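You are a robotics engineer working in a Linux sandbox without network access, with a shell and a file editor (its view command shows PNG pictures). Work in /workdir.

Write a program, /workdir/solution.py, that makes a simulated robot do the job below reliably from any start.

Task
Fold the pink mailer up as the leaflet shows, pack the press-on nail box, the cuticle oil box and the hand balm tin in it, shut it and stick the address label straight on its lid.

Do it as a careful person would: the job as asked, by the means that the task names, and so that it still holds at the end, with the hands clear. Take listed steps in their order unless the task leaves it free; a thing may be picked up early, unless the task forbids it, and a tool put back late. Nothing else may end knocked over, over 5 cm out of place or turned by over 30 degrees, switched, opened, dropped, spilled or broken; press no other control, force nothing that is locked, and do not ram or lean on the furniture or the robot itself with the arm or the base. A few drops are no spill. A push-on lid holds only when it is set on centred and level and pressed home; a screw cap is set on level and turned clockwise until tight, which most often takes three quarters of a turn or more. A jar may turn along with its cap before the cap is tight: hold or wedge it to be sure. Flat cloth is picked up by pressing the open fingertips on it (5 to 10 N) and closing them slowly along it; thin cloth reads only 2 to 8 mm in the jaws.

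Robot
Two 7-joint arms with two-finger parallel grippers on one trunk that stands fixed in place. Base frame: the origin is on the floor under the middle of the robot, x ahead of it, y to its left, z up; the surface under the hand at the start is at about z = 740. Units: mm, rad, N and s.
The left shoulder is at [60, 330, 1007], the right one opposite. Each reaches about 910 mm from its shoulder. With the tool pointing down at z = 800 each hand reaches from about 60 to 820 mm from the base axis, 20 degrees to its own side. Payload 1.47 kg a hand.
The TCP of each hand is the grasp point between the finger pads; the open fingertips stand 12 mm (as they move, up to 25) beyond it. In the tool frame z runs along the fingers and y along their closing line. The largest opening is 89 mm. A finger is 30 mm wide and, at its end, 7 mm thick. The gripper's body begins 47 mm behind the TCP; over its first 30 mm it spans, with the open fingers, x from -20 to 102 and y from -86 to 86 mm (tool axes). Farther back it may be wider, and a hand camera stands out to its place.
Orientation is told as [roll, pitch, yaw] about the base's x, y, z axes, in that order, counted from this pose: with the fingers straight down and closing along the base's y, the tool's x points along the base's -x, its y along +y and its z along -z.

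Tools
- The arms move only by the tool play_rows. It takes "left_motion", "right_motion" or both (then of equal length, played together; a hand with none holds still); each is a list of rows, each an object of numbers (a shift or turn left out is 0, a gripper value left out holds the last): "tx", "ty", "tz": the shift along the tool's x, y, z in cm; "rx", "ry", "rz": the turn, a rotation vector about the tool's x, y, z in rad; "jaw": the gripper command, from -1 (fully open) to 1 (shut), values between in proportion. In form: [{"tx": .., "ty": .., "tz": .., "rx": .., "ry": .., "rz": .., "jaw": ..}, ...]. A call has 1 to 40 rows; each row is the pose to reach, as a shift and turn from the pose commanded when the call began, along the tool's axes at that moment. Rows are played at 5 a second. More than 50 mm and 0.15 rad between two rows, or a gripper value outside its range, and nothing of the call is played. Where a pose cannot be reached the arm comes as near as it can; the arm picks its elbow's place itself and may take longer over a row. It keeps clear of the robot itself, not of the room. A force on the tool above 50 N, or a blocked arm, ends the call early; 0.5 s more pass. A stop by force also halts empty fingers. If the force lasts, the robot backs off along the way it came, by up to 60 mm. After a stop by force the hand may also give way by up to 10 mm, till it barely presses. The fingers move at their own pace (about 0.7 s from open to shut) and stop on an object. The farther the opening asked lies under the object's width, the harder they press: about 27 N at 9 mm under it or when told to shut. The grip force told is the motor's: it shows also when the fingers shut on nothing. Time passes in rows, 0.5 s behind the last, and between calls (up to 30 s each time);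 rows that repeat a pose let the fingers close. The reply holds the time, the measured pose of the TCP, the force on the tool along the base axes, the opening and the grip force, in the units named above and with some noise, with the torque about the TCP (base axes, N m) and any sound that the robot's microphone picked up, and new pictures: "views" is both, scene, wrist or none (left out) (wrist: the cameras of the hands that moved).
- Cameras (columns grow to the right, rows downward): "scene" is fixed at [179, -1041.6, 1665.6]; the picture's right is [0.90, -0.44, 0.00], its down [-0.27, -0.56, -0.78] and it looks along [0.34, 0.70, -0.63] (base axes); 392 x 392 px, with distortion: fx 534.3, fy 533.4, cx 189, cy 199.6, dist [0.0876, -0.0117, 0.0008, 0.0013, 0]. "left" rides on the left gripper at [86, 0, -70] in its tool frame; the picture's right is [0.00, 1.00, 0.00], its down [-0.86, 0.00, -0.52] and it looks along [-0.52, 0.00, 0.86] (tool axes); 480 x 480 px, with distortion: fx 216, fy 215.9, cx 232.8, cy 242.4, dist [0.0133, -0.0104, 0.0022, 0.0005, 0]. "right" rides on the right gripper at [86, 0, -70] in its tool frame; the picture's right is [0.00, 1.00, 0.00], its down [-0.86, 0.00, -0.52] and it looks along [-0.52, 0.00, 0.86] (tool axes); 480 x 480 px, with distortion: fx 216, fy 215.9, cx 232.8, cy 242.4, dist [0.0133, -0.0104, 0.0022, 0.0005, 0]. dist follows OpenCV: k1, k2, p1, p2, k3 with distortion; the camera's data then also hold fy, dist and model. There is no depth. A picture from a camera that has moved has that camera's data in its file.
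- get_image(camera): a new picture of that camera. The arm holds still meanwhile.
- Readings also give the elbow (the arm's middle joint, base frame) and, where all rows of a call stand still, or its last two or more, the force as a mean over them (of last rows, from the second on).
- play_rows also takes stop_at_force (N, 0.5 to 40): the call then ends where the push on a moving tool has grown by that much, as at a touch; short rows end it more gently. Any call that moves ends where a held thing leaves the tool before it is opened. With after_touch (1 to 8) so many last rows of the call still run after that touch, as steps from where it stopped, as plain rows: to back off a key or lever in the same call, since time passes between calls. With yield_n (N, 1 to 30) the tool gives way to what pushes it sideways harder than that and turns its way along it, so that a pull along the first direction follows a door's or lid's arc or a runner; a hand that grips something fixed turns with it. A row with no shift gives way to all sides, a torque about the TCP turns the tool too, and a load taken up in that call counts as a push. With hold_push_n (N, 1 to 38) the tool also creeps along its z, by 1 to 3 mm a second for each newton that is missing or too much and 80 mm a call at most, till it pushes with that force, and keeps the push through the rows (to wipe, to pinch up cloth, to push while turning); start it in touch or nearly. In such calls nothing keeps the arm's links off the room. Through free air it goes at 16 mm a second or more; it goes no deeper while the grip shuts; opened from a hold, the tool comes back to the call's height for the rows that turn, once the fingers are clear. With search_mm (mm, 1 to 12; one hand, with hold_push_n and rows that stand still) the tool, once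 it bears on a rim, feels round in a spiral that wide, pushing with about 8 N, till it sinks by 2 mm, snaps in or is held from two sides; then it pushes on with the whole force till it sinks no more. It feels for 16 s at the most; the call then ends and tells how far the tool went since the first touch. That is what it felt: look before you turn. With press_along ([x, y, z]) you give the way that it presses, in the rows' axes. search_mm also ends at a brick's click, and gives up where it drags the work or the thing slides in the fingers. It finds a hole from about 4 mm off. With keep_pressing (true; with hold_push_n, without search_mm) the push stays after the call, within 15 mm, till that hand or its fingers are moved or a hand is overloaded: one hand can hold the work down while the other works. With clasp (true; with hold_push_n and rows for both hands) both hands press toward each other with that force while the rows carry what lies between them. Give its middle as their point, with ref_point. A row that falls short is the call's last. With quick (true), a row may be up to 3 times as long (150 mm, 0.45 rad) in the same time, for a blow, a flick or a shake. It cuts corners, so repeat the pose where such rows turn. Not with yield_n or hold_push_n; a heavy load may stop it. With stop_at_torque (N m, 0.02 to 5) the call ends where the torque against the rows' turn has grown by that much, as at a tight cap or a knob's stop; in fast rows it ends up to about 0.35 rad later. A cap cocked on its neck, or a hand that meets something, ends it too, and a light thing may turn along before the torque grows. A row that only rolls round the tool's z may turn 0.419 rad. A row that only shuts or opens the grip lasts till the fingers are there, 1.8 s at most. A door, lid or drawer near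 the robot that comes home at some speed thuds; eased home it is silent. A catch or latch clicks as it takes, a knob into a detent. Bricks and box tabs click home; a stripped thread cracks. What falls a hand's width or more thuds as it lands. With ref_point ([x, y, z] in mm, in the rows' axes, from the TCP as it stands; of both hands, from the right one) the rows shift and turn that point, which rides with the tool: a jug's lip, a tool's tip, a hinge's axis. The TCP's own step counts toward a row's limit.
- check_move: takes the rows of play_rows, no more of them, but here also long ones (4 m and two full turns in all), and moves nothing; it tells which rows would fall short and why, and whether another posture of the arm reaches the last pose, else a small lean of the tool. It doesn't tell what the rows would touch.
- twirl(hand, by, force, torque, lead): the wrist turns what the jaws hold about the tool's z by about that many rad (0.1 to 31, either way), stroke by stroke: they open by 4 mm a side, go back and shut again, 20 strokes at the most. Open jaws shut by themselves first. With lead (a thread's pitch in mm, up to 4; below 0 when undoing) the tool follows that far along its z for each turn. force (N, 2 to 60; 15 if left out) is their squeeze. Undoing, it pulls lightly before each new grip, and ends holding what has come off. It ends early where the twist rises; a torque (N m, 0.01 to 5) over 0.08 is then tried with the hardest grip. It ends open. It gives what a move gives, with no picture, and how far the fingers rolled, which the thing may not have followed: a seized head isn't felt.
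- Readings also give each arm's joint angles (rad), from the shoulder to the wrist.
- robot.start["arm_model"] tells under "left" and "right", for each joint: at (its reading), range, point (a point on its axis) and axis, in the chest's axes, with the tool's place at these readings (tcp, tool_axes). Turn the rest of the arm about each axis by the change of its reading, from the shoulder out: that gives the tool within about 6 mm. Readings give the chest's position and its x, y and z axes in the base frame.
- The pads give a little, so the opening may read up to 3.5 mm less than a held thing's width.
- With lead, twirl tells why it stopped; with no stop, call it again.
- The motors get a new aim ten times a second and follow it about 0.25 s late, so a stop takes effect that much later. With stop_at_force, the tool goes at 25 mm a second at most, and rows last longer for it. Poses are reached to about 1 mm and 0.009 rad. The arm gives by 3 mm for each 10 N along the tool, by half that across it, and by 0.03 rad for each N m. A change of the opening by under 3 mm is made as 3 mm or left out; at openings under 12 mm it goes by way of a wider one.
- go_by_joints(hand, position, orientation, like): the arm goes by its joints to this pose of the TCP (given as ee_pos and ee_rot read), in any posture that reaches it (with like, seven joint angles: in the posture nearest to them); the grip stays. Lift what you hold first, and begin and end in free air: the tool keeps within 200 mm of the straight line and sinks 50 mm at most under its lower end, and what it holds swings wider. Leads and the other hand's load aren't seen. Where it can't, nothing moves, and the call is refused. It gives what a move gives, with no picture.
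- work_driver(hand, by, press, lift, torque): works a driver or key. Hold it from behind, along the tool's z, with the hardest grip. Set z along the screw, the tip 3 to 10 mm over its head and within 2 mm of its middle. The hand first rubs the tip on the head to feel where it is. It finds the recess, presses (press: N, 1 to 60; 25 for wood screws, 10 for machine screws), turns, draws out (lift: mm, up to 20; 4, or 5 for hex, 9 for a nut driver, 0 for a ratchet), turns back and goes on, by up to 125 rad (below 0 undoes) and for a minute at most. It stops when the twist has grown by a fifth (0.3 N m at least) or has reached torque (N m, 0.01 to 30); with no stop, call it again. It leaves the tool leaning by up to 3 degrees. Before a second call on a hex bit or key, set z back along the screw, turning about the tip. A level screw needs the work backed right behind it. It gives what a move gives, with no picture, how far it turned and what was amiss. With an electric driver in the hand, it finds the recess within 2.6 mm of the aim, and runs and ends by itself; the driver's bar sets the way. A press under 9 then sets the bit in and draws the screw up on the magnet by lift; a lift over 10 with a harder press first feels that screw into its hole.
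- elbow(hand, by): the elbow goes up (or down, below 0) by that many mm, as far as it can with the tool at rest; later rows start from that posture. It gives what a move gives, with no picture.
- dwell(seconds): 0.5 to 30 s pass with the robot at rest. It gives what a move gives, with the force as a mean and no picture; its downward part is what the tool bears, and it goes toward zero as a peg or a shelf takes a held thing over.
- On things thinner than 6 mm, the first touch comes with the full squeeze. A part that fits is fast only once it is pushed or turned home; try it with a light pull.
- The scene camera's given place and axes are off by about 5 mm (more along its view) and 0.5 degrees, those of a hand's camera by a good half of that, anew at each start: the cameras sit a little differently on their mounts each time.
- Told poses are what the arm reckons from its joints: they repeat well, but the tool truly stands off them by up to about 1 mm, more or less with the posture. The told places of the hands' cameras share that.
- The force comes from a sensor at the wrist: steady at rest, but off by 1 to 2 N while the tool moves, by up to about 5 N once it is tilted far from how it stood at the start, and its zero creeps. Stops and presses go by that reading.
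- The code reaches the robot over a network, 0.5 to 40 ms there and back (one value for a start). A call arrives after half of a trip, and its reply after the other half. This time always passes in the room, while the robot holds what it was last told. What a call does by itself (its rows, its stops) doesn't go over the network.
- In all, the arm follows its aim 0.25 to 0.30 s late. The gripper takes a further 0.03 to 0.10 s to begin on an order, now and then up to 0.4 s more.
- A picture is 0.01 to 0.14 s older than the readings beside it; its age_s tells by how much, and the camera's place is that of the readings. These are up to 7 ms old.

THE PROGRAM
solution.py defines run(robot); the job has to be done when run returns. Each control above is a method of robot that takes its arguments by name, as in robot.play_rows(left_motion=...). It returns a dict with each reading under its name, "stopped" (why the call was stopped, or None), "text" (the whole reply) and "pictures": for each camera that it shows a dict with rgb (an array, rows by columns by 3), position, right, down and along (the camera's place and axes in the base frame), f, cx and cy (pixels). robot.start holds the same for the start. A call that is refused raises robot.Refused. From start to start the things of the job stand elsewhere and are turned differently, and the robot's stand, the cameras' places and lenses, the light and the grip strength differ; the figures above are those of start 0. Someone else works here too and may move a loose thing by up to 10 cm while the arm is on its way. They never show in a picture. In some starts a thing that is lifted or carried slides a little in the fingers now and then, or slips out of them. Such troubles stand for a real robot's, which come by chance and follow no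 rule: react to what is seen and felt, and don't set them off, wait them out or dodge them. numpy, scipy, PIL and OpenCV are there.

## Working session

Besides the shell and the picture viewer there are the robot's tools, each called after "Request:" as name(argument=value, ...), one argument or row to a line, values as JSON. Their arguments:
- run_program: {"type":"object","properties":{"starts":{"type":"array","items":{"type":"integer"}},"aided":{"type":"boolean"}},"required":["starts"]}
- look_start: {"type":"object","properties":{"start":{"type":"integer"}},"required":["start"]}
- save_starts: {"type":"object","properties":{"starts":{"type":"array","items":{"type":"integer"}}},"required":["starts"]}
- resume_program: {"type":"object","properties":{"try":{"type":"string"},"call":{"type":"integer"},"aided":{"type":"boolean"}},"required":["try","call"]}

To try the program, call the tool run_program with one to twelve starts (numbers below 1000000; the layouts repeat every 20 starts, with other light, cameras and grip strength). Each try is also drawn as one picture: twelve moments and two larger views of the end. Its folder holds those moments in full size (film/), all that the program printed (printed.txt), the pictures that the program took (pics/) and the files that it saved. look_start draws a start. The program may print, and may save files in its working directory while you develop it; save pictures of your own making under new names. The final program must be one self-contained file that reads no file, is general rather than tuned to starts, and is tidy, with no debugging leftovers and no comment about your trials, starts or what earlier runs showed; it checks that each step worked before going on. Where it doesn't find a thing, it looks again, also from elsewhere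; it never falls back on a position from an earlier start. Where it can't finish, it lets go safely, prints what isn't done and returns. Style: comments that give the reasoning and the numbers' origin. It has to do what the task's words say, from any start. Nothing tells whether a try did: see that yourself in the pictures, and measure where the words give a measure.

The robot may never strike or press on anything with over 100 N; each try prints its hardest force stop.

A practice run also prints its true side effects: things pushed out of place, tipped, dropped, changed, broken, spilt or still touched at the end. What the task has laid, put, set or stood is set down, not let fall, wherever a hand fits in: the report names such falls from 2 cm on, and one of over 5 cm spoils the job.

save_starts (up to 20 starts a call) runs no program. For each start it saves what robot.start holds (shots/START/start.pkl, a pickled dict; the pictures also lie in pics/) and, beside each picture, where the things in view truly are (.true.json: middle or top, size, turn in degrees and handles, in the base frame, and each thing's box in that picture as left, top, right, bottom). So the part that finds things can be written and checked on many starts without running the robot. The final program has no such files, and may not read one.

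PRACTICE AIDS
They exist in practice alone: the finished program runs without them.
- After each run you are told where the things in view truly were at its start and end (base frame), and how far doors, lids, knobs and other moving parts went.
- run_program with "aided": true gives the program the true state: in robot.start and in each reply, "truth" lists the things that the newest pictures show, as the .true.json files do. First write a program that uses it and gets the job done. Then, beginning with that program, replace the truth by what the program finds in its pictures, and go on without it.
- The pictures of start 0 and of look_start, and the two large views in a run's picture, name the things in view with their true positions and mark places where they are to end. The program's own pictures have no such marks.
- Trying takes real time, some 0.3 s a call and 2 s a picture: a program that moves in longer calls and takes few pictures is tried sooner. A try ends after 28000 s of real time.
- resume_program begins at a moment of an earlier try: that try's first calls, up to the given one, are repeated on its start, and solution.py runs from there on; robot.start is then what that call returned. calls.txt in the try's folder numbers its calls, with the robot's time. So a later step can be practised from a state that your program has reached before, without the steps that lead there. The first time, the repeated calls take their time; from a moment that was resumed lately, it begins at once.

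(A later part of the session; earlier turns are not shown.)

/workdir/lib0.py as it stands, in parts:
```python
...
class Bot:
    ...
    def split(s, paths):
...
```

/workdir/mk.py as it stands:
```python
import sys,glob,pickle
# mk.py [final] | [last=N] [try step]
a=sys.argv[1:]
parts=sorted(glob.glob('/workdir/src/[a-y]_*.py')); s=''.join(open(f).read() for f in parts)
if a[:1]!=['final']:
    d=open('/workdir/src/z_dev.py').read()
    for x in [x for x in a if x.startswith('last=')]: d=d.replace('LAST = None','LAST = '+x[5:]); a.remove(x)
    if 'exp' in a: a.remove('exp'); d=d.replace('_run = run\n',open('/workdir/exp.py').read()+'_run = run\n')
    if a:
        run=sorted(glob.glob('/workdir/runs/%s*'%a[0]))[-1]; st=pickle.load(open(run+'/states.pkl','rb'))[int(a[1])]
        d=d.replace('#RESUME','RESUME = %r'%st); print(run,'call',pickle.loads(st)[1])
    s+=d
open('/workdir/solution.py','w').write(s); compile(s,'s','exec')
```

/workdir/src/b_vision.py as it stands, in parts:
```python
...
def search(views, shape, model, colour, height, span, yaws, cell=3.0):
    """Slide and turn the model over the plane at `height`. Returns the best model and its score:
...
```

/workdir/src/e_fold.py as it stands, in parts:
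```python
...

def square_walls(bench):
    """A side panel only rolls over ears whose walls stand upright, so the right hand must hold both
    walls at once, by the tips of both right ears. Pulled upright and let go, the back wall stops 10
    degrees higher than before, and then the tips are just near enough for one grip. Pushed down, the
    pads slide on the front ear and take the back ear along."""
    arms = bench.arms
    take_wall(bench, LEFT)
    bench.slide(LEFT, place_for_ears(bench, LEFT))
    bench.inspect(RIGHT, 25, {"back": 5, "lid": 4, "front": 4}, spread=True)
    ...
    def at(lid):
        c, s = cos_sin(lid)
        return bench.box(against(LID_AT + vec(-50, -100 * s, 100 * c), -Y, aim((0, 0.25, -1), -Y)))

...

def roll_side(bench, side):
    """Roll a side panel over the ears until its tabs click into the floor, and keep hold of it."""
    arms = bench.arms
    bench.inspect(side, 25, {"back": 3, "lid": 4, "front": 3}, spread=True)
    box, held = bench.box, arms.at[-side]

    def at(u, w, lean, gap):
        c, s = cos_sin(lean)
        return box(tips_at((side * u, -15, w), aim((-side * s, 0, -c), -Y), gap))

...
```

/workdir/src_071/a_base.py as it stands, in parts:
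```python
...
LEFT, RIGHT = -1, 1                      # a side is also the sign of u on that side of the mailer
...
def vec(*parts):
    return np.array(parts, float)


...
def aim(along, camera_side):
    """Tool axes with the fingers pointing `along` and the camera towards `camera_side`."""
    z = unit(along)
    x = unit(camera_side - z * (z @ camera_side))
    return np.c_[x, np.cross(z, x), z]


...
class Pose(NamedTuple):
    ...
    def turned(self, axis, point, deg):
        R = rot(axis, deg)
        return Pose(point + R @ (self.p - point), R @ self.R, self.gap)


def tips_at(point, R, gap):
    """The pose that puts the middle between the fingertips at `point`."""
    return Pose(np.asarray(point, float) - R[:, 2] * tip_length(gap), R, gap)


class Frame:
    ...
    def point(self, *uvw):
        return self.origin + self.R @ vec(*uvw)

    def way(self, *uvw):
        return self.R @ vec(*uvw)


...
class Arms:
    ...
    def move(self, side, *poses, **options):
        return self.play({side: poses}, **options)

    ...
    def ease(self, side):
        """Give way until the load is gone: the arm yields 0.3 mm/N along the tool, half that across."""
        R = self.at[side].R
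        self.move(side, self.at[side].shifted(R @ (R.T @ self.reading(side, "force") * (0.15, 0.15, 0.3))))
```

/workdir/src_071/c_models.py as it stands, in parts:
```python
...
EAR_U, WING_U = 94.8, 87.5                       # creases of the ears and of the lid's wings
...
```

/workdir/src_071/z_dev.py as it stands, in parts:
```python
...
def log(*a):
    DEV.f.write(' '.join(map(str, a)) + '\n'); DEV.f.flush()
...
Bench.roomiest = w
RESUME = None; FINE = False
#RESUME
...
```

```bash
cd /workdir && cat f.sh; for s in 61 63; do echo "--- $s"; sh f.sh 074_$s "==== STEP 5" 42 190 | grep -v "^FIT"| sed 's/square_walls/sq/; s/roll_side/rs/'; done
```

```text
# f.sh run from [n]
python3 lc.py "$1" "$2" ${3:-999} 2>/dev/null | sed -E 's/ q\[[^]]*\]//g; s/ hand=.*//; s/ t=[0-9.]+ +/ /' | cut -c1-${4:-200}
--- 61
==== STEP 5 roll the left side wall call 96
ROOM [ 495.4 -130.   740.1]
#97 slide:744 l5   |l[437 -91 800] F[0 0 1] w2.9/25 |r[477 -314 950] F[0 -1 0] w88.8/0 T BW=55 FW=88 LBE=81 LFE=84 RBE=82 RFE=84 (497 -132 742 -91 1)
#98 sq:1014/inspect/fly r1   |r[475 -270 949] F[0 0 0] w88.8/0 T (496 -132 743 -91 1)
#101 sq:1024/fly r5   |r[567 -230 855] F[0 -1 0] w29.6/0 T FW=89 L=5 (496 -131 742 -91 1)
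#102 sq:1025 r7   |r[547 -227 803] F[0 0 0] w2.9/25 T RBE=89 (497 -131 742 -91 1)
#103 sq:1028 r7   |r[512 -227 787] F[0 -1 0] w2.9/25 T BW=91 RBE=90 (496 -131 742 -91 0)
#104 sq:1029 r5   |r[526 -227 796] F[0 -1 0] w2.9/25 T BW=75 (497 -131 742 -91 1)
#105 sq:1030/grip r4   |r[526 -227 796] F[0 -1 0] w26.0/0 T BW=68 RBE=82 (496 -131 742 -91 1)
#106 sq:1031 r6   |r[500 -227 793] F[1 -2 2] w3.2/25 T BW=67 RBE=90 RFE=89 (496 -132 742 -91 1)
#107 sq:1033 r17 push=38  |l[439 -90 798] F[4 -2 -2] w3.6/26 |r[501 -224 769] F[-3 -2 28] w3.2/25 T BW=91 FW=92 RFE=90 (496 -130 742 -90 0)
#108 ease:284 r1   |r[498 -226 769] F[2 -1 10] w3.2/25 T (494 -130 742 -90 0)
#109 let_go:869/grip l4   |l[437 -90 799] F[0 0 0] w24.8/0 T (494 -130 741 -90 0)
#110 let_go:870 l2   |l[437 -66 865] F[0 0 0] w24.8/0
#111 sq:1041/inspect/hover/fly l6   |l[466 158 995] F[1 0 0] w88.4/0 T L=2
#112 sq:1041/inspect/hover/turn:261 go_by_joints 
#113 sq:1041/inspect/fly l4   |l[476 8 949] F[1 0 0] w88.4/0
#116 lean_lid_back:1054/fly l4   |l[502 -78 950] F[1 0 0] w0.0/21 T (494 -130 741 -90 0)
#117 lean_lid_back:1055 l17   |l[506 -78 920] F[1 0 0] w0.0/21 T L=-5 RBE=89 RFE=88 (496 -129 741 -91 0)
#118 rs:1071/inspect/fly l4   |l[474 11 951] F[0 0 0] w88.8/0
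#121 rs:1078/fly l7   |l[486 153 847] F[0 0 0] w0.0/19
#122 rs:1082 l5r5   |l[486 98 767] F[0 1 -1] w0.0/18 T LIW=6 LOW=8 LWT=7 RFE=89 (495 -130 742 -91 1)
#123 rs:1084 l29   |l[485 69 835] F[0 -1 0] w0.0/19 T LIW=8 LOW=46 LWT=34 RBE=90 (494 -130 741 -91 0)
#124 rs:1088 l25   |l[483 -40 781] F[0 -1 1] w27.9/1 T LBE=90 LFE=90 LIW=90 LOW=90 LWT=72 RFE=90
#125 rs:1092 l13   |l[484 -36 779] F[1 -1 0] w36.4/1 T LIW=97 LOW=89 LWT=65
#126 rs:1092 l13   |l[483 -32 778] F[1 -1 0] w36.4/0 T LIW=101 LWT=63 RBE=89 RFE=88 (494 -127 741 -91 0)
#127 rs:1093 l6   |l[483 -31 834] F[1 0 0] w0.0/21 T LBE=87 LFE=88 LIW=69 LOW=50 LWT=42 RBE=88
#128 rs:1094/press l6 push=15 keepFalse  |l[483 -32 825] F[-3 6 16] w0.0/22 T LBE=89 LFE=89 LIW=76 LOW=48 LWT=46
#129 rs:1095 l3   |l[483 -32 847] F[0 0 0] w36.0/0 T LBE=87 LFE=88 LIW=62 LWT=39 (494 -128 742 -91 0)
#130 rs:1098 l8   |l[485 81 875] F[0 0 0] w46.0/0 |r[497 -225 768] F[-1 0 8] w3.2/25 T (495 -128 741 -91 0)
#131 rs:1088 l26   |l[482 -40 781] F[0 -1 1] w28.3/1 T LBE=90 LFE=90 LIW=106 LOW=89 LWT=53 RBE=89 (495 -129 741 -91 0)
#132 rs:1092 l13   |l[483 -37 778] F[0 -1 0] w36.4/0 T LIW=104 LWT=58 RFE=89 (495 -130 741 -91 0)
#133 rs:1092 l13   |l[482 -32 778] F[1 -1 0] w36.4/0 T LIW=106 RBE=88 RFE=88 (495 -128 741 -91 0)
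#134 rs:1093 l6   |l[483 -32 834] F[0 0 0] w0.0/22 T LBE=87 LFE=88 LIW=71 LOW=51 LWT=40
#135 rs:1094/press l6 push=15 keepFalse  |l[484 -32 825] F[-3 4 15] w0.0/22 T LBE=88 LIW=78 LOW=49 LWT=43
#136 rs:1095 l3   |l[482 -32 847] F[1 0 0] w36.0/0 T LBE=87 LIW=68 LWT=39 (495 -128 742 -91 0)
#137 rs:1098 l8   |l[485 81 874] F[0 0 1] w46.0/0 |r[497 -225 768] F[2 1 7] w3.2/25 T (495 -129 742 -91 0)
#138 rs:1088 l26   |l[483 -41 780] F[0 -1 1] w28.9/1 T LBE=90 LFE=90 LIW=110 LOW=89 LWT=50 RBE=89 RFE=89 (495 -129 741 -91 0)
#139 rs:1092 l13   |l[483 -38 778] F[0 -1 0] w36.4/1 T LIW=104 LWT=56 (495 -130 741 -91 0)
--- 63
==== STEP 5 roll the left side wall call 95
ROOM [446.4 -25.  739.8]
#96 slide:744 l7   |l[387 13 800] F[0 -1 2] w3.1/25 |r[428 -173 950] F[0 0 0] w88.7/0 T BW=55 FW=88 LBE=82 LFE=85 RBE=82 RFE=84 (447 -25 742 -90 1)
#97 sq:1014/inspect/fly r1   |r[427 -165 950] F[0 0 0] w88.7/0 T (447 -25 743 -90 1)
#100 sq:1024/fly r5   |r[519 -124 854] F[0 0 0] w30.1/0 T L=5
#101 sq:1025 r7   |r[498 -121 803] F[-1 2 0] w2.8/25 T BW=54 RBE=90 (447 -26 743 -90 1)
#102 sq:1028 r7   |r[463 -121 786] F[-2 2 0] w2.8/25 T BW=90 RBE=89
#103 sq:1029 r5   |r[477 -122 796] F[-2 2 0] w3.1/25 T BW=75
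#104 sq:1030/grip r4   |r[477 -122 796] F[0 0 0] w26.0/0 T BW=68 RBE=82 (446 -25 743 -90 1)
#105 sq:1031 r6   |r[451 -122 793] F[-1 0 3] w3.1/25 T BW=67 RBE=89 RFE=88 (447 -25 743 -90 1)
#106 sq:1033 r17 push=38  |l[388 15 798] F[4 -3 1] w3.7/25 |r[452 -117 768] F[-4 -2 33] w3.1/25 T BW=91 FW=92 RBE=91 RFE=91 (446 -23 742 -89 0)
#107 ease:284 r1   |r[450 -119 768] F[1 2 11] w3.1/25 T BW=90 FW=91 RBE=90 RFE=90 (445 -24 742 -90 0)
#108 let_go:869/grip l4   |l[387 15 799] F[0 0 1] w24.8/0 T BW=91 FW=92
#109 let_go:870 l2   |l[387 38 865] F[0 0 0] w24.8/0 T (445 -24 741 -90 0)
#110 sq:1041/inspect/hover/fly l6   |l[417 263 994] F[0 0 0] w88.7/0 T L=2 (445 -24 742 -90 0)
#111 sq:1041/inspect/hover/turn:261 go_by_joints 
#112 sq:1041/inspect/fly l4   |l[427 113 950] F[0 0 0] w88.7/0
#115 lean_lid_back:1054/fly l4   |l[454 26 948] F[-1 0 0] w0.0/23
#116 lean_lid_back:1055 l17   |l[457 26 920] F[0 0 0] w0.0/22 T L=-6 RFE=89 (447 -24 742 -91 0)
#117 rs:1071/inspect/fly l4   |l[425 115 950] F[0 0 0] w88.7/0 T RBE=89
#120 rs:1078/fly l7   |l[434 255 847] F[-1 -2 1] w0.0/22 T (447 -24 741 -91 0)
#121 rs:1082 l5r5   |l[434 199 766] F[0 -1 1] w0.0/23 |r[450 -120 768] F[0 -1 13] w3.1/25 T LIW=5 LOW=10 LWT=6 (446 -25 742 -90 0)
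#122 rs:1084 l29   |l[433 170 836] F[-1 -2 2] w0.0/22 T BW=90 LIW=22 LOW=47 LWT=34 RBE=90 RFE=90 (446 -25 741 -90 0)
#123 rs:1088 l25   |l[432 61 781] F[-1 -1 1] w28.8/0 T FW=91 LBE=90 LFE=90 LIW=82 LOW=88 LWT=76
#124 rs:1092 l13   |l[433 66 778] F[0 -1 0] w36.3/0 T LIW=93 LOW=90 LWT=68 (446 -26 741 -90 0)
#125 rs:1092 l13   |l[433 70 778] F[0 -1 1] w36.3/0 T LIW=100 LOW=89 LWT=65 (446 -25 741 -90 0)
#126 rs:1093 l6   |l[433 70 835] F[0 0 0] w0.0/21 T LBE=87 LFE=88 LIW=67 LOW=51 LWT=43
#127 rs:1094/press l6 push=15 keepFalse  |l[433 71 826] F[-4 4 15] w0.0/21 T LBE=88 LIW=74 LOW=49 LWT=47
#128 rs:1095 l3   |l[433 72 848] F[0 0 0] w36.0/0 T LBE=87 LIW=62 LOW=48 LWT=40
#129 rs:1098 l8   |l[434 184 874] F[-1 -2 1] w45.9/0 T FW=92
#130 rs:1088 l26   |l[433 62 780] F[-1 -1 0] w30.1/1 T LBE=90 LFE=90 LIW=98 LOW=88 LWT=62
#131 rs:1092 l13   |l[433 66 778] F[0 -1 0] w36.3/0 T (446 -26 741 -90 0)
#132 rs:1092 l13   |l[433 71 778] F[0 -1 0] w36.3/0 T LIW=103 LOW=89 (446 -25 741 -90 0)
#133 rs:1093 l6   |l[433 70 835] F[0 0 0] w0.0/21 T LBE=87 LFE=88 LIW=69 LOW=52 LWT=42
#134 rs:1094/press l6 push=15 keepFalse  |l[432 70 826] F[-3 3 14] w0.0/22 T LBE=88 LIW=76 LOW=50 LWT=45
#135 rs:1095 l3   |l[433 72 848] F[0 0 0] w36.0/0 T LBE=87 LIW=67 LWT=41 (446 -25 742 -90 0)
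#136 rs:1098 l8   |l[434 184 874] F[0 -3 2] w45.9/0 T LIW=66 (446 -25 741 -90 0)
#137 rs:1088 l26   |l[432 62 780] F[0 -1 1] w27.9/0 T LBE=90 LFE=90 LIW=102 LOW=88 LWT=57
#138 rs:1092 l13   |l[432 66 778] F[-1 -1 0] w36.3/1 T LIW=101 LWT=60 (447 -26 741 -91 0)
```

```bash
cd /workdir && cat > rolls.py <<'E'
import sys,glob,re
# state after each call of roll_side, cumulative truth
for d in sorted(sum([glob.glob('/workdir/runs/%s_start*'%a) for a in sys.argv[1:]],[])):
    try: L=open(d+'/log.txt').read().split('\n')
    except: continue
    st={}; out={}; cur=None; step=None
    for l in L:
        if l.startswith('==== STEP'): step=int(l.split()[2]); n=0
        if l.startswith('#') and 'picture' not in l: cur=l
        if l.startswith('      T '):
            for k,v in re.findall(r'([A-Z]+)=(-?[\d.]+)',l): st[k]=float(v)
            if step in(5,6) and 'roll_side' in cur and re.search(r' [lr](2\d|13) ',cur+' '):
                s='L' if step==5 else 'R'
                out.setdefault(step,[]).append('%d/%d/%d%s'%(st.get(s+'OW',0),st.get(s+'WT',0),st.get(s+'IW',0),'c' if 'click' in cur else '')+('[B%d F%d]'%(st.get('BW',0),st.get('FW',0)) if len(out.get(step,[]))==1 else ''))
    print(d[-11:].replace('start',''),' | '.join(' '.join(v[:4])+(' +%d'%(len(v)-4) if len(v)>4 else '') for v in out.values()))
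E
python3 rolls.py 071 072 073 074
```

```text
071_40 47/26/36 89/23/105[B70 F91] 89/23/106 89/24/107 +15
071_41 47/49/6 90/99/55[B89 F91] 89/89/69 90/79/100 | 47/49/5 90/99/55[B89 F90] 89/93/63 90/78/101
071_44 46/49/5 89/98/61[B90 F90] 90/77/102 90/79/100 | 47/49/5 90/99/56[B89 F89] 89/92/65 90/78/101
071_45 46/49/2 89/98/62[B91 F90] 90/78/101 90/79/100 | 47/49/5 90/99/57[B90 F89] 88/83/77 90/78/101
071_46 47/50/5 89/98/61[B90 F88] 89/85/76 90/78/101 | 47/49/2 90/99/58[B90 F88] 89/90/68 90/79/100
071_47 81/-10/-13 48/49/2[B88 F91] 89/98/59 89/86/74 +1 | 47/49/5 90/99/54[B88 F90] 89/95/60 90/79/100
071_49 47/49/5 89/98/59[B88 F90] 89/88/71 90/78/101 | 47/49/5 90/99/56[B88 F90] 89/92/65 90/79/100
071_56 47/49/6 90/99/54[B89 F90] 89/98/59 90/79/100 | 47/49/5 90/99/56[B89 F90] 89/91/66 90/78/101
072_49 
073_40 47/44/9 89/90/67[B84 F90] 88/81/79 90/74/105 | 47/49/5 90/99/55[B87 F89] 89/98/58 90/80/100
073_47 47/49/7 89/98/60[B91 F91] 90/78/101 90/79/100 | 47/49/5 90/99/55[B91 F90] 88/86/72 90/79/101
073_49 47/49/5 89/98/58[B89 F90] 88/79/80 90/78/101 | 47/49/5 90/99/55[B90 F89] 89/94/63 90/79/100
073_50 47/49/5 90/99/57[B90 F90] 89/75/96 90/78/101 | 47/49/6 90/99/54[B90 F90] 89/92/63 90/78/101
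073_51 47/49/5 89/98/60[B90 F90] 90/78/101 90/80/99 | 47/49/5 90/99/55[B90 F90] 90/80/99 90/81/98c
073_52 46/49/5 89/98/61[B89 F91] 90/78/101 90/79/100 | 47/49/6 90/99/54[B90 F90] 89/94/61 90/78/101
073_54 46/48/5 89/98/59[B89 F90] 90/80/100 90/81/98c | 47/49/5 90/99/54[B88 F90] 89/97/58 90/79/100
073_55 47/49/8 90/99/56[B91 F91] 88/86/72 90/78/101 | 47/49/5 90/99/55[B91 F90] 89/92/66 90/78/101
073_57 47/49/5 90/99/57[B90 F90] 90/79/100 90/80/99c | 47/49/5 90/99/56[B90 F90] 90/79/100 90/80/99c
073_58 46/48/7 89/98/60[B90 F91] 89/83/77 90/75/104 | 47/49/5 89/98/57[B91 F90] 88/87/70 90/78/101
073_59 
074_61 46/34/8 90/72/90[B91 F92] 89/65/97 89/63/101 +6
074_62 47/49/6 90/99/56[B90 F90] 90/80/99 90/81/98c | 47/49/5 89/98/57[B90 F89] 90/78/101 90/80/99
074_63 47/34/22 88/76/82[B90 F91] 90/68/93 89/65/100 +6
074_64 47/49/5 90/99/48[B90 F90] 88/89/67 90/79/100 | 47/49/5 90/99/56[B89 F89] 90/79/100 90/80/99c
074_65 47/49/6 90/99/56[B87 F89] 90/80/100 90/80/99c | 47/49/5 90/99/56[B87 F89] 89/90/69 90/79/101
074_66 47/49/5 89/98/59[B90 F90] 90/79/100 90/80/99 | 47/49/5 90/99/56[B90 F90] 90/79/100 90/80/99c
074_68 46/49/6 90/99/57[B90 F91] 89/82/77 90/69/109 +6
074_70 47/49/5 89/98/59[B91 F90] 90/79/100 90/80/99 | 47/49/2 90/99/56[B91 F89] 90/80/99 90/81/98c
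074_73 47/49/2 89/98/58[B90 F91] 88/85/74 90/78/101 | 47/49/5 90/99/55[B90 F90] 88/80/78 90/78/101
074_76 47/34/24 89/74/84[B91 F91] 88/64/97 89/62/103 +6
074_79 47/49/5 90/99/58[B90 F91] 90/79/100 90/81/99c | 47/49/2 90/99/58[B90 F90] 89/87/71 90/78/101
074_81 47/49/5 89/98/60[B90 F89] 90/78/101 90/80/100 | 47/49/5 90/99/57[B90 F89] 90/80/100 90/80/99c
```

```bash
cd /workdir && cat > sq.py <<'E'
import sys,glob,re
for d in sorted(sum([glob.glob('/workdir/runs/%s_start*'%a) for a in sys.argv[1:]],[])):
    try: L=open(d+'/log.txt').read().split('\n')
    except: continue
    st={}; rec=[]; cur=None
    for l in L:
        if l.startswith('#') and 'picture' not in l: cur={'h':l}; rec.append(cur)
        elif l.startswith('      T ') and cur:
            for k,v in re.findall(r'([A-Z]+)=(-?[\d.]+)',l): st[k]=float(v)
            cur['st']=dict(st)
        elif l.startswith('      l') and cur:
            for h,p,F,w,f in re.findall(r'([lr]) \[([^]]*)\] F\[([^]]*)\] w([\d.]+)/(-?\d+)',l): cur[h]=([float(x) for x in p.split()],[int(x) for x in F.split()],float(w),int(f))
    i=next((i for i,r in enumerate(rec) if 'square_walls' in r['h'] and 'hold_push_n' in r['h']),None)
    if i is None: continue
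    j=next((k for k in range(i,len(rec)) if 'roll_side' in rec[k]['h']),len(rec)-1)
    def a(r): s=r.get('st',{}); return '%4.1f/%4.1f'%(s.get('BW',0),s.get('FW',0))
    print(d[-11:].replace('start',''),'grip',rec[i]['r'][3],'/',rec[i]['l'][3],a(rec[i-1]),'dz %.0f'%(rec[i-1]['r'][0][2]-rec[i]['r'][0][2]),' '.join('F%d %s'%(r['r'][1][2],a(r)) for r in rec[i:i+5]),'|',a(rec[j]))
E
python3 sq.py 073 074
```

```text
073_40 grip 17 / 18 67.0/88.0 dz 24 F29 84.0/90.0 F10 84.0/90.0 F10 84.0/90.0 F10 84.0/90.0 F10 84.0/90.0 | 84.0/90.0
073_47 grip 24 / 25 69.0/88.0 dz 25 F32 92.0/91.0 F9 91.0/90.0 F9 91.0/90.0 F9 91.0/90.0 F9 91.0/91.0 | 92.0/91.0
073_49 grip 20 / 20 68.0/88.0 dz 24 F30 90.0/90.0 F10 89.0/90.0 F9 89.0/90.0 F10 89.0/90.0 F10 89.0/90.0 | 89.0/90.0
073_50 grip 26 / 25 67.0/88.0 dz 25 F32 90.0/91.0 F11 90.0/90.0 F11 90.0/90.0 F11 90.0/90.0 F11 90.0/90.0 | 90.0/90.0
073_51 grip 25 / 26 68.0/88.0 dz 26 F29 91.0/90.0 F8 91.0/90.0 F8 91.0/90.0 F8 91.0/90.0 F9 91.0/90.0 | 91.0/90.0
073_52 grip 25 / 26 67.0/89.0 dz 24 F27 90.0/91.0 F6 89.0/91.0 F6 89.0/91.0 F6 90.0/91.0 F7 90.0/91.0 | 90.0/91.0
073_54 grip 23 / 23 68.0/88.0 dz 25 F30 89.0/91.0 F10 89.0/90.0 F9 89.0/90.0 F9 89.0/90.0 F10 89.0/90.0 | 89.0/90.0
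073_55 grip 25 / 25 68.0/88.0 dz 26 F33 92.0/92.0 F13 92.0/91.0 F12 92.0/91.0 F12 92.0/91.0 F12 92.0/91.0 | 92.0/91.0
073_57 grip 25 / 25 68.0/89.0 dz 24 F32 91.0/90.0 F9 91.0/90.0 F10 91.0/90.0 F9 91.0/90.0 F10 91.0/90.0 | 91.0/90.0
073_58 grip 25 / 26 68.0/88.0 dz 26 F32 92.0/92.0 F9 91.0/91.0 F8 91.0/91.0 F9 91.0/92.0 F7 92.0/92.0 | 92.0/92.0
074_61 grip 25 / 26 67.0/89.0 dz 24 F28 91.0/92.0 F10 91.0/92.0 F10 91.0/92.0 F10 91.0/92.0 F10 91.0/92.0 | 91.0/92.0
074_62 grip 25 / 25 67.0/89.0 dz 25 F31 90.0/90.0 F10 90.0/90.0 F9 90.0/90.0 F9 90.0/90.0 F10 90.0/90.0 | 90.0/89.0
074_63 grip 25 / 25 67.0/88.0 dz 25 F33 91.0/92.0 F11 90.0/91.0 F11 91.0/92.0 F11 91.0/92.0 F12 91.0/92.0 | 91.0/92.0
074_64 grip 26 / 26 68.0/89.0 dz 24 F32 90.0/90.0 F9 90.0/90.0 F8 90.0/90.0 F8 90.0/90.0 F9 90.0/90.0 | 90.0/90.0
074_65 grip 26 / 25 66.0/84.0 dz 25 F34 87.0/89.0 F14 87.0/89.0 F13 87.0/89.0 F12 87.0/89.0 F12 87.0/89.0 | 87.0/89.0
074_66 grip 25 / 25 68.0/88.0 dz 25 F32 91.0/91.0 F12 90.0/90.0 F11 90.0/90.0 F12 90.0/90.0 F11 90.0/90.0 | 90.0/90.0
074_68 grip 24 / 24 68.0/89.0 dz 24 F28 90.0/92.0 F7 90.0/92.0 F7 90.0/92.0 F7 90.0/92.0 F7 90.0/92.0 | 90.0/92.0
074_70 grip 25 / 25 68.0/88.0 dz 25 F32 91.0/90.0 F12 91.0/90.0 F12 91.0/90.0 F12 91.0/90.0 F12 91.0/90.0 | 91.0/90.0
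074_73 grip 25 / 25 68.0/89.0 dz 25 F33 91.0/92.0 F12 90.0/92.0 F12 90.0/92.0 F12 90.0/92.0 F13 90.0/92.0 | 90.0/92.0
074_76 grip 25 / 26 68.0/89.0 dz 25 F32 92.0/92.0 F10 91.0/92.0 F10 92.0/92.0 F10 92.0/92.0 F10 92.0/92.0 | 92.0/92.0
074_79 grip 25 / 25 68.0/88.0 dz 25 F29 90.0/91.0 F6 90.0/91.0 F7 90.0/91.0 F7 90.0/91.0 F6 90.0/91.0 | 90.0/91.0
074_81 grip 24 / 24 68.0/89.0 dz 24 F33 90.0/90.0 F10 90.0/89.0 F10 90.0/89.0 F11 90.0/89.0 F11 90.0/89.0 | 90.0/89.0
```

```bash
cd /workdir && cp -r src src_074 && sed -i 's/FINE = False/FINE = True/' src/z_dev.py && cat > exp.py <<'E'
_let_go = let_go
def let_go(bench, side):
    if traceback.extract_stack()[-2].name == 'square_walls':
        arms, box = bench.arms, bench.box
        start = arms.at[RIGHT]
        pivot = box.point(EAR_U, 8, 17)
        for deg in (2, 4, 6, 8):
            arms.move(RIGHT, start.turned(box.way(1, 0, 0), pivot, -deg))
        _let_go(bench, side)
        arms.ease(RIGHT)
        return
    _let_go(bench, side)
E
python3 mk.py exp last=6 074_start61 5; python3 - <<'E'
import numpy as np,glob
s=''.join(open(f).read() for f in sorted(glob.glob('/workdir/src/[a-y]_*.py'))); exec(s)
p=tips_at((94.8,-1,3),aim((0,np.tan(np.radians(3)),-1),-Y),0); q=p.turned(X,vec(94.8,8,17),-6); print(p.R[:,2],q.R[:,2])
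E
```

```text
/workdir/runs/074_start61 call 96
[ 0.          0.05233596 -0.99862953] [ 0.         -0.05233596 -0.99862953]
```

Request:
resume_program(
  try="074_start61",
  call=96,
  aided=true,
)

```text
start 61: the program ran to its end; ended at 259 s after 42 calls; force stops 0; side effects: nail mailer left side is still touched; nail mailer left inner is still touched; picture: runs/075_start61/film.png
truly, at the start (base frame, mm): pink mailer middle [591.0, -167.0, 741.0], turned -109.0 degrees; press-on nail box middle [573.0, 176.0, 748.0], turned 54.0 degrees; pink mailer inside top [595.0, -168.0, 743.0], turned -109.0 degrees; cuticle oil box middle [668.0, 158.0, 750.0], turned -67.0 degrees; hand balm tin middle [765.0, 102.0, 749.0], turned -95.0 degrees; address label middle [614.0, -435.0, 815.0], turned -96.0 degrees; pink mailer left front ear middle [549.0, -23.0, 741.0], turned to -0.0 degrees (shut 90.0, open 0.0); pink mailer left inner wall middle [656.0, 16.0, 741.0], turned to 0.0 degrees (shut 90.0, open 0.0); pink mailer left wall top middle [645.0, -15.0, 741.0], turned to 0.0 degrees (shut 90.0, open 0.0); pink mailer left outer wall middle [634.0, -46.0, 741.0], turned to -0.0 degrees (shut 90.0, open 0.0); pink mailer right front ear middle [469.0, -252.0, 741.0], turned to -0.0 degrees (shut 90.0, open 0.0); pink mailer front wall middle [508.0, -137.0, 741.0], turned to 0.0 degrees (shut 90.0, open 0.0); pink mailer right wall top middle [538.0, -318.0, 741.0], turned to 0.0 degrees (shut 90.0, open 0.0); pink mailer right outer wall middle [549.0, -287.0, 741.0], turned to -0.0 degrees (shut 90.0, open 0.0); pink mailer right inner wall middle [527.0, -349.0, 741.0], turned to 0.0 degrees (shut 90.0, open 0.0); pink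 mailer left back ear middle [714.0, -81.0, 741.0], turned to 0.0 degrees (shut 90.0, open 0.0)
truly, at the end (base frame, mm): pink mailer middle [496.0, -129.0, 742.0], turned -90.0 degrees; press-on nail box middle [573.0, 176.0, 748.0], turned 54.0 degrees; pink mailer inside top [500.0, -129.0, 743.0], turned -90.0 degrees; cuticle oil box middle [668.0, 158.0, 750.0], turned -67.0 degrees; hand balm tin middle [765.0, 102.0, 749.0], turned -95.0 degrees; address label middle [614.0, -435.0, 815.0], turned -96.0 degrees; pink mailer left wall top middle [496.0, -34.0, 801.0], turned to 84.1 degrees (shut 90.0, open 0.0); pink mailer left inner wall middle [496.0, -37.0, 772.0], turned to 96.3 degrees (shut 90.0, open 0.0); pink mailer left outer wall middle [496.0, -30.0, 771.0], turned to 89.6 degrees (shut 90.0, open 0.0); pink mailer left front ear middle [462.0, -33.0, 771.0], turned to 89.5 degrees (shut 90.0, open 0.0); pink mailer left back ear middle [530.0, -34.0, 771.0], turned to 89.5 degrees (shut 90.0, open 0.0); pink mailer right lid wing middle [561.0, -238.0, 859.0], turned to -1.3 degrees (shut 90.0, open 0.0); pink mailer right back ear middle [529.0, -227.0, 771.0], turned to 82.3 degrees (shut 90.0, open 0.0); pink mailer right front ear middle [461.0, -226.0, 771.0], turned to 84.6 degrees (shut 90.0, open 0.0); pink mailer left lid wing middle [562.0, -21.0, 859.0], turned to 0.2 degrees (shut 90.0, open 0.0); pink mailer front wall middle [436.0, -128.0, 771.0], turned to 88.0 degrees (shut 90.0, open 0.0)
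truly, parts that move: pink mailer left front ear turns from 90 (shut) to 0 (open) degrees: -0 at the start, -0 to 90.1 on the way, 89.5 at the end; pink mailer left inner wall turns from 90 (shut) to 0 (open) degrees: 0 at the start, 0 to 100.6 on the way, 96.3 at the end; pink mailer left wall top turns from 90 (shut) to 0 (open) degrees: 0 at the start, 0 to 98.4 on the way, 84.1 at the end; pink mailer left outer wall turns from 90 (shut) to 0 (open) degrees: -0 at the start, -1.8 to 90.5 on the way, 89.6 at the end; pink mailer right front ear turns from 90 (shut) to 0 (open) degrees: -0 at the start, -0 to 90.4 on the way, 84.6 at the end; pink mailer front wall turns from 90 (shut) to 0 (open) degrees: 0 at the start, -25.7 to 92.3 on the way, 88 at the end; pink mailer right wall top turns from 90 (shut) to 0 (open) degrees: 0 at the start, 0 to 0 on the way, -0 at the end; pink mailer right outer wall turns from 90 (shut) to 0 (open) degrees: -0 at the start, -0 to 0.9 on the way, 0.8 at the end
ENOUGH
```

```bash
cd /workdir && cat > cum.py <<'E'
import sys,glob,re
# cum.py run from n keys : cumulative true angles after each call
d=sorted(glob.glob('/workdir/runs/'+sys.argv[1].replace('_','_start')+'*'))[-1]; keys=sys.argv[4].split(',')
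st={}; rec=[]; cur=None; on=False
for l in open(d+'/log.txt').read().split('\n'):
    on=on or l.startswith(sys.argv[2])
    if l.startswith('#') and 'picture' not in l:
        cur={'h':l,'st':dict(st),'m':''}
        if on: rec.append(cur)
    elif l.startswith('      T ') and cur:
        for k,v in re.findall(r'([A-Z]+)=(-?[\d.]+)',l): st[k]=float(v)
        cur['st']=dict(st); cur['m']=(re.findall(r'\(.*\)',l) or [''])[0]
    elif l.startswith('      l') and cur:
        cur['a']=' '.join('%s z%s F[%s] w%s'%(h,p.split()[2],' '.join(F.split()),w) for h,p,F,w,f in re.findall(r'([lr]) \[([^]]*)\] F\[([^]]*)\] w([\d.]+)/(-?\d+)',l))
for r in rec[:int(sys.argv[3])]:
    h=r['h'].split(); print(h[0],h[1][-22:],h[3] if len(h)>3 else '',r.get('a',''),' '.join('%s=%.1f'%(k,r['st'].get(k,0)) for k in keys),r['m'],'CLICK' if 'click' in r['h'] else '')
E
python3 cum.py 075_61 "#106" 28 BW,FW,LWT,LIW
```

```text
#106 1122/square_walls:1031 r6 l z799 F[0 0 1] w3.2 r z792 F[1 -1 0] w3.2 BW=67.3 FW=88.5 LWT=0.0 LIW=0.0 (496 -131 742 -90 1) 
#107 1122/square_walls:1033 r17 l z798 F[5 -2 -3] w3.6 r z769 F[-3 -2 28] w3.2 BW=90.3 FW=92.3 LWT=0.0 LIW=0.0 (497 -129 742 -89 0) 
#108 re_walls:1035/ease:284 r1 l z798 F[2 1 -1] w3.2 r z769 F[2 -1 10] w3.2 BW=90.0 FW=91.8 LWT=0.0 LIW=0.0 (495 -130 742 -90 0) 
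#109 walls:1038/let_go:1668 r1 l z798 F[0 2 -1] w3.2 r z770 F[-1 -1 11] w2.9 BW=89.7 FW=90.9 LWT=0.0 LIW=0.0 (495 -130 742 -90 0) 
#110 walls:1038/let_go:1668 r1 l z798 F[0 3 -1] w3.2 r z770 F[-1 -2 10] w2.9 BW=89.6 FW=90.5 LWT=0.0 LIW=0.0 (495 -130 742 -90 0) 
#111 walls:1038/let_go:1668 r1 l z799 F[-1 3 0] w3.2 r z770 F[0 -1 12] w3.2 BW=89.7 FW=90.1 LWT=0.0 LIW=0.0 (495 -130 742 -90 0) 
#112 walls:1038/let_go:1668 r1 l z799 F[-1 3 0] w3.2 r z770 F[0 -1 11] w2.9 BW=89.8 FW=89.7 LWT=0.0 LIW=0.0 (495 -130 743 -90 1) 
#113 69/let_go:869/grip:212 l4 l z799 F[0 0 0] w24.8 r z770 F[1 -1 10] w3.2 BW=89.8 FW=89.7 LWT=0.0 LIW=0.0 (496 -130 742 -90 0) 
#114 let_go:1669/let_go:870 l2 l z865 F[0 0 0] w24.8 r z769 F[0 -1 12] w3.2 BW=89.8 FW=89.6 LWT=0.0 LIW=0.0 (496 -130 742 -90 0) 
#115 8/let_go:1670/ease:284 r1 l z865 F[0 0 0] w24.8 r z770 F[2 0 4] w3.2 BW=89.8 FW=89.6 LWT=0.0 LIW=0.0 (494 -131 742 -90 1) 
#116 :718/hover:712/fly:235 l6 l z996 F[1 0 0] w88.8 r z770 F[2 0 4] w3.2 BW=89.8 FW=89.6 LWT=0.0 LIW=0.0 (494 -131 742 -90 1) 
#117 718/hover:713/turn:261 go_by_joints l z995 F[0 0 0] w88.8 r z770 F[0 0 5] w3.2 BW=89.7 FW=89.5 LWT=0.0 LIW=0.0 (494 -131 742 -90 1) 
#118 41/inspect:719/fly:235 l4 l z949 F[1 0 0] w88.8 r z770 F[0 0 5] w3.2 BW=89.7 FW=89.4 LWT=0.0 LIW=0.0 (494 -131 742 -90 1) 
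#121 _lid_back:1054/fly:235 l4 l z949 F[1 0 0] w0.0 r z770 F[0 -1 6] w3.2 BW=89.6 FW=89.4 LWT=0.0 LIW=0.0 (494 -131 742 -90 0) 
#122 123/lean_lid_back:1055 l17 l z920 F[1 0 0] w0.0 r z770 F[1 -1 6] w3.2 BW=89.4 FW=89.4 LWT=0.0 LIW=0.0 (495 -130 742 -91 0) 
#123 71/inspect:719/fly:235 l4 l z950 F[1 0 0] w88.8 r z770 F[0 -1 6] w3.2 BW=89.4 FW=89.1 LWT=0.0 LIW=0.0 (495 -130 742 -91 0) 
#126 roll_side:1078/fly:235 l7 l z848 F[0 -1 0] w0.0 r z770 F[0 -1 6] w3.2 BW=89.3 FW=89.0 LWT=0.0 LIW=0.0 (495 -131 742 -91 0) 
#127 de:1124/roll_side:1082 l5r5 l z767 F[0 0 0] w0.0 r z770 F[0 -1 6] w3.2 BW=89.1 FW=89.0 LWT=6.2 LIW=5.5 (495 -131 743 -91 1) 
#128 de:1124/roll_side:1084 l29 l z835 F[0 -1 0] w0.0 r z771 F[1 -2 6] w3.2 BW=88.4 FW=89.0 LWT=49.4 LIW=5.5 (495 -131 741 -90 0) 
#129 de:1124/roll_side:1088 l25 l z781 F[0 -2 2] w28.9 r z771 F[0 -2 6] w3.2 BW=88.4 FW=88.0 LWT=98.4 LIW=59.8 (494 -131 741 -90 0) 
#130 de:1124/roll_side:1092 l13 l z778 F[1 -1 0] w36.0 r z771 F[-2 -2 7] w3.2 BW=88.4 FW=88.0 LWT=83.4 LIW=76.0 (495 -130 742 -91 0) 
#131 de:1124/roll_side:1092 l13 l z778 F[1 -1 0] w36.4 r z771 F[1 0 5] w3.2 BW=88.4 FW=88.0 LWT=78.5 LIW=100.6 (494 -130 742 -91 0) 
#132 de:1124/roll_side:1093 l6 l z835 F[1 0 0] w0.0 r z771 F[-2 -2 9] w3.2 BW=88.4 FW=88.0 LWT=79.3 LIW=99.9 (494 -131 742 -91 0) 
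#133 ll_side:1094/press:277 l6 l z826 F[-3 4 14] w0.0 r z771 F[0 -1 6] w3.2 BW=88.4 FW=88.0 LWT=83.8 LIW=95.4 (494 -131 741 -91 0) CLICK
#134 de:1124/roll_side:1095 l3 l z846 F[1 0 0] w36.0 r z771 F[1 0 5] w3.2 BW=88.4 FW=88.0 LWT=83.9 LIW=95.4 (495 -131 742 -91 0) 
#135 de:1124/roll_side:1103 l2 l z795 F[1 0 0] w36.0 r z771 F[-1 -1 7] w3.2 BW=88.4 FW=88.0 LWT=83.8 LIW=95.4 (495 -131 742 -91 0) 
#136 oll_side:1104/grip:212 l5 l z794 F[1 -2 0] w9.6 r z771 F[0 0 6] w3.2 BW=88.4 FW=88.0 LWT=84.1 LIW=96.3 (495 -129 742 -91 0) 
#137 oll_side:1107/grip:212 r4 l z794 F[1 0 0] w9.6 r z770 F[0 -1 0] w30.0 BW=88.4 FW=88.0 LWT=84.1 LIW=96.3 (496 -128 742 -90 0) 
```

```bash
cd /workdir && for s in 61 63 68 76; do echo "--- $s"; sed -n '/TROUBLE the left wall did not/,$p' runs/074_start$s/log.txt | grep -E "^(FIT|TROUBLE|SEARCH|====)" | sed 's/ERR \[[^]]*\]//; s/pink mailer//' | cut -c1-215 | head -12; done
```

```text
--- 61
TROUBLE the left wall did not lock
SEARCH  score 0.55 moved [-27.  72.]  ([494.0, -129.0, 742.0], 0)
FIT  agree 99 like 0.67 [0.85, 0.52] x=466.5 y=-68.9 yaw=-125.6 back=41.3 front=89.9 lid=-11.9 outer-1=98.8 outer+1=31.9  BW=67 FW=42 LBE=81 LFE=86 LIW=67 LOW=49 LWT=37 L=-4 RBE=82 RFE=84
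SEARCH  score 0.60 moved [-21. -60.]  ([494.0, -129.0, 742.0], 0)
FIT  agree 246 like 0.82 [0.89, 0.76] x=463.3 y=-121.8 yaw=-91.3 back=43.5 front=81.0 lid=2.3 outer-1=76.7 outer+1=28.1  BW=67 FW=42 LBE=81 LFE=86 LIW=67 LOW=49 LWT=37 L=-4 RBE=82 RFE=84
SEARCH  score 0.63 moved [ 6. 12.]  ([494.0, -129.0, 742.0], 0)
FIT  agree 228 like 0.82 [0.89, 0.76] x=465.5 y=-118.7 yaw=-91.3 back=44.9 front=78.9 lid=2.1 outer-1=79.8 outer+1=28.2  BW=67 FW=42 LBE=81 LFE=86 LIW=67 LOW=49 LWT=37 L=-4 RBE=82 RFE=84
SEARCH  score 0.63 moved [-3.  3.]  ([494.0, -129.0, 742.0], 0)
SEARCH  score 0.60 moved [0. 6.]  ([494.0, -129.0, 742.0], 0)
FIT  agree 480 like 0.76 [0.92, 0.67] x=448.7 y=-100.3 yaw=-91.6 back=35.9 front=94.0 lid=8.8 outer-1=91.9 outer+1=6.5  BW=67 FW=42 LBE=81 LFE=86 LIW=67 LOW=49 LWT=37 L=-4 RBE=82 RFE=84
SEARCH  score 0.62 moved [ 3. -6.]  ([494.0, -129.0, 742.0], 0)
FIT  agree 411 like 0.8 [0.93, 0.72] x=449.3 y=-124.1 yaw=-91.5 back=44.8 front=92.6 lid=9.0 outer-1=70.0 outer+1=0.1  BW=67 FW=42 LBE=81 LFE=86 LIW=67 LOW=49 LWT=37 L=-4 RBE=82 RFE=84
--- 63
TROUBLE the left wall did not lock
SEARCH  score 0.56 moved [-36.  63.]  ([446.0, -26.0, 741.0], 0)
FIT  agree 123 like 0.73 [0.86, 0.61] x=405.9 y=24.2 yaw=-118.4 back=49.1 front=95.4 lid=-19.5 outer-1=102.8 outer+1=-1.7  BW=67 FW=39 LBE=82 LFE=85 LIW=66 LOW=50 LWT=38 L=-5 RBE=82 RFE=84
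SEARCH  score 0.62 moved [ -9. -42.]  ([446.0, -26.0, 741.0], 0)
FIT  agree 279 like 0.87 [0.9, 0.84] x=411.1 y=-23.7 yaw=-90.4 back=37.2 front=84.3 lid=-6.9 outer-1=76.3 outer+1=-0.1  BW=67 FW=39 LBE=82 LFE=85 LIW=66 LOW=50 LWT=38 L=-5 RBE=82 RFE=84
==== STEP 5 roll the left side wall call 157
FIT  agree 261 like 0.83 [0.81, 0.86] x=425.6 y=-27.7 yaw=-89.8 front=68.2  BW=67 FW=39 LBE=82 LFE=85 LIW=66 LOW=50 LWT=38 L=-5 RBE=82 RFE=84
SEARCH  score 0.56 moved [ -9. -39.]  ([446.0, -26.0, 741.0], 0)
FIT  agree 81 like 0.78 [0.72, 0.91] x=405.2 y=-49.9 yaw=-71.2 front=82.3  BW=67 FW=39 LBE=82 LFE=85 LIW=66 LOW=50 LWT=38 L=-5 RBE=82 RFE=84
SEARCH  score 0.58 moved [-3. 18.]  ([446.0, -26.0, 741.0], 0)
FIT  agree 114 like 0.7 [0.64, 0.85] x=400.7 y=-32.2 yaw=-67.4 front=78.2  BW=67 FW=39 LBE=82 LFE=85 LIW=66 LOW=50 LWT=38 L=-5 RBE=82 RFE=84
SEARCH  score 0.56 moved [ 0. -3.]  ([446.0, -26.0, 741.0], 0)
--- 68
TROUBLE the left wall did not lock
SEARCH  score 0.57 moved [-45.  36.]  ([450.0, -105.0, 742.0], 0)
FIT  agree 150 like 0.66 [0.77, 0.56] x=398.9 y=-75.6 yaw=-137.4 back=41.8 front=84.8 lid=-3.0 outer-1=47.6 outer+1=-0.2  BW=68 FW=44 LBE=82 LFE=87 LIW=58 LOW=48 LWT=48 L=-2 RBE=82 RFE=84
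SEARCH  score 0.65 moved [  0. -33.]  ([450.0, -105.0, 742.0], 0)
FIT  agree 387 like 0.87 [0.93, 0.83] x=418.5 y=-102.4 yaw=-90.5 back=44.4 front=81.7 lid=-0.3 outer-1=60.2 outer+1=-0.0  BW=68 FW=44 LBE=82 LFE=87 LIW=58 LOW=48 LWT=48 L=-2 RBE=82 RFE=84
==== STEP 5 roll the left side wall call 159
FIT  agree 333 like 0.88 [0.88, 0.88] x=428.4 y=-104.1 yaw=-90.2 front=70.4  BW=68 FW=44 LBE=82 LFE=87 LIW=58 LOW=48 LWT=48 L=-2 RBE=82 RFE=84
TROUBLE the front wall could not be gripped
SEARCH  score 0.67 moved [3. 0.]  ([456.0, -106.0, 742.0], 0)
FIT  agree 723 like 0.97 [0.97, 0.98] x=451.5 y=-106.9 yaw=-89.8 back=58.9 front=47.9 lid=4.6 outer-1=72.2 outer+1=0.0  BW=65 FW=45 LBE=82 LFE=84 LIW=57 LOW=47 LWT=47 L=-2 RBE=82 RFE=84
==== STEP 5 roll the left side wall call 174
FIT  agree 747 like 0.94 [0.93, 0.98] x=453.5 y=-107.4 yaw=-90.5 front=45.0  BW=65 FW=45 LBE=82 LFE=84 LIW=57 LOW=47 LWT=47 L=-2 RBE=82 RFE=84
--- 76
TROUBLE the left wall did not lock
SEARCH  score 0.55 moved [-39.  60.]  ([396.0, -25.0, 741.0], 0)
FIT  agree 141 like 0.72 [0.84, 0.61] x=353.1 y=24.4 yaw=-118.9 back=47.3 front=95.3 lid=-17.6 outer-1=103.1 outer+1=4.1  BW=67 FW=40 LBE=82 LFE=84 LIW=66 LOW=50 LWT=37 L=-6 RBE=83 RFE=84
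SEARCH  score 0.59 moved [ -6. -36.]  ([396.0, -25.0, 741.0], 0)
FIT  agree 249 like 0.82 [0.84, 0.8] x=355.4 y=0.0 yaw=-91.4 back=41.9 front=89.9 lid=-7.2 outer-1=93.9 outer+1=6.2  BW=67 FW=40 LBE=82 LFE=84 LIW=66 LOW=50 LWT=37 L=-6 RBE=83 RFE=84
SEARCH  score 0.63 moved [0. 0.]  ([396.0, -25.0, 741.0], 0)
FIT  agree 231 like 0.84 [0.88, 0.81] x=357.1 y=-1.6 yaw=-92.2 back=43.8 front=88.4 lid=-6.2 outer-1=92.9 outer+1=5.7  BW=67 FW=40 LBE=82 LFE=84 LIW=66 LOW=50 LWT=37 L=-6 RBE=83 RFE=84
SEARCH  score 0.64 moved [0. 0.]  ([396.0, -25.0, 741.0], 0)
SEARCH  score 0.60 moved [  3. -21.]  ([396.0, -25.0, 741.0], 0)
FIT  agree 414 like 0.9 [0.97, 0.87] x=378.9 y=-25.9 yaw=-90.6 back=49.2 front=62.1 lid=13.4 outer-1=69.6 outer+1=0.2  BW=67 FW=40 LBE=82 LFE=84 LIW=66 LOW=50 LWT=37 L=-6 RBE=83 RFE=84
==== STEP 5 roll the left side wall call 166
FIT  agree 456 like 0.9 [0.9, 0.91] x=390.7 y=-26.0 yaw=-89.1 front=47.1  BW=67 FW=40 LBE=82 LFE=84 LIW=66 LOW=50 LWT=37 L=-6 RBE=83 RFE=84
```

```bash
cd /workdir && cat pic.py | head -20; grep -n "picture" runs/074_start61/log.txt | tail -14 | tr '\n' ' '
```

```text
# pic.py run_start call [call...] [size]: montage of pictures taken by those calls -> v/a.png
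import sys,glob,re,cv2,numpy as np
d=sorted(glob.glob('/workdir/runs/'+(sys.argv[1].replace('_','_start') if '_' in sys.argv[1] else sys.argv[1]+'*')))[-1]
calls=[int(m) for m in re.findall(r'#(\d+) picture',open(d+'/log.txt').read())]
fs=sorted(glob.glob(d+'/pics/*.png'))[-len(calls):]
S=640
want=[a for a in sys.argv[2:] if not a.startswith('s')]
for a in sys.argv[2:]:
    if a.startswith('s'): S=int(a[1:])
sel=[fs[min(range(len(calls)),key=lambda i:abs(calls[i]-int(a)))] for a in want]
ims=[cv2.resize(cv2.imread(f),(S,S),interpolation=cv2.INTER_AREA if S<480 else cv2.INTER_CUBIC) for f in sel]
n=min(len(ims),max(1,1280//S))
while len(ims)%n: ims.append(ims[0]*0)
cv2.imwrite('/workdir/v/a.png',np.vstack([np.hstack(ims[i:i+n]) for i in range(0,len(ims),n)])); print(sel)
432:#157 picture left 433:#158 picture right 437:#159 picture left 438:#160 picture right 441:#161 picture left 442:#162 picture right 450:#165 picture left 451:#166 picture right 453:#167 picture left 454:#168 picture right 458:#169 picture left 459:#170 picture right 462:#171 picture left 463:#172 picture right 
```

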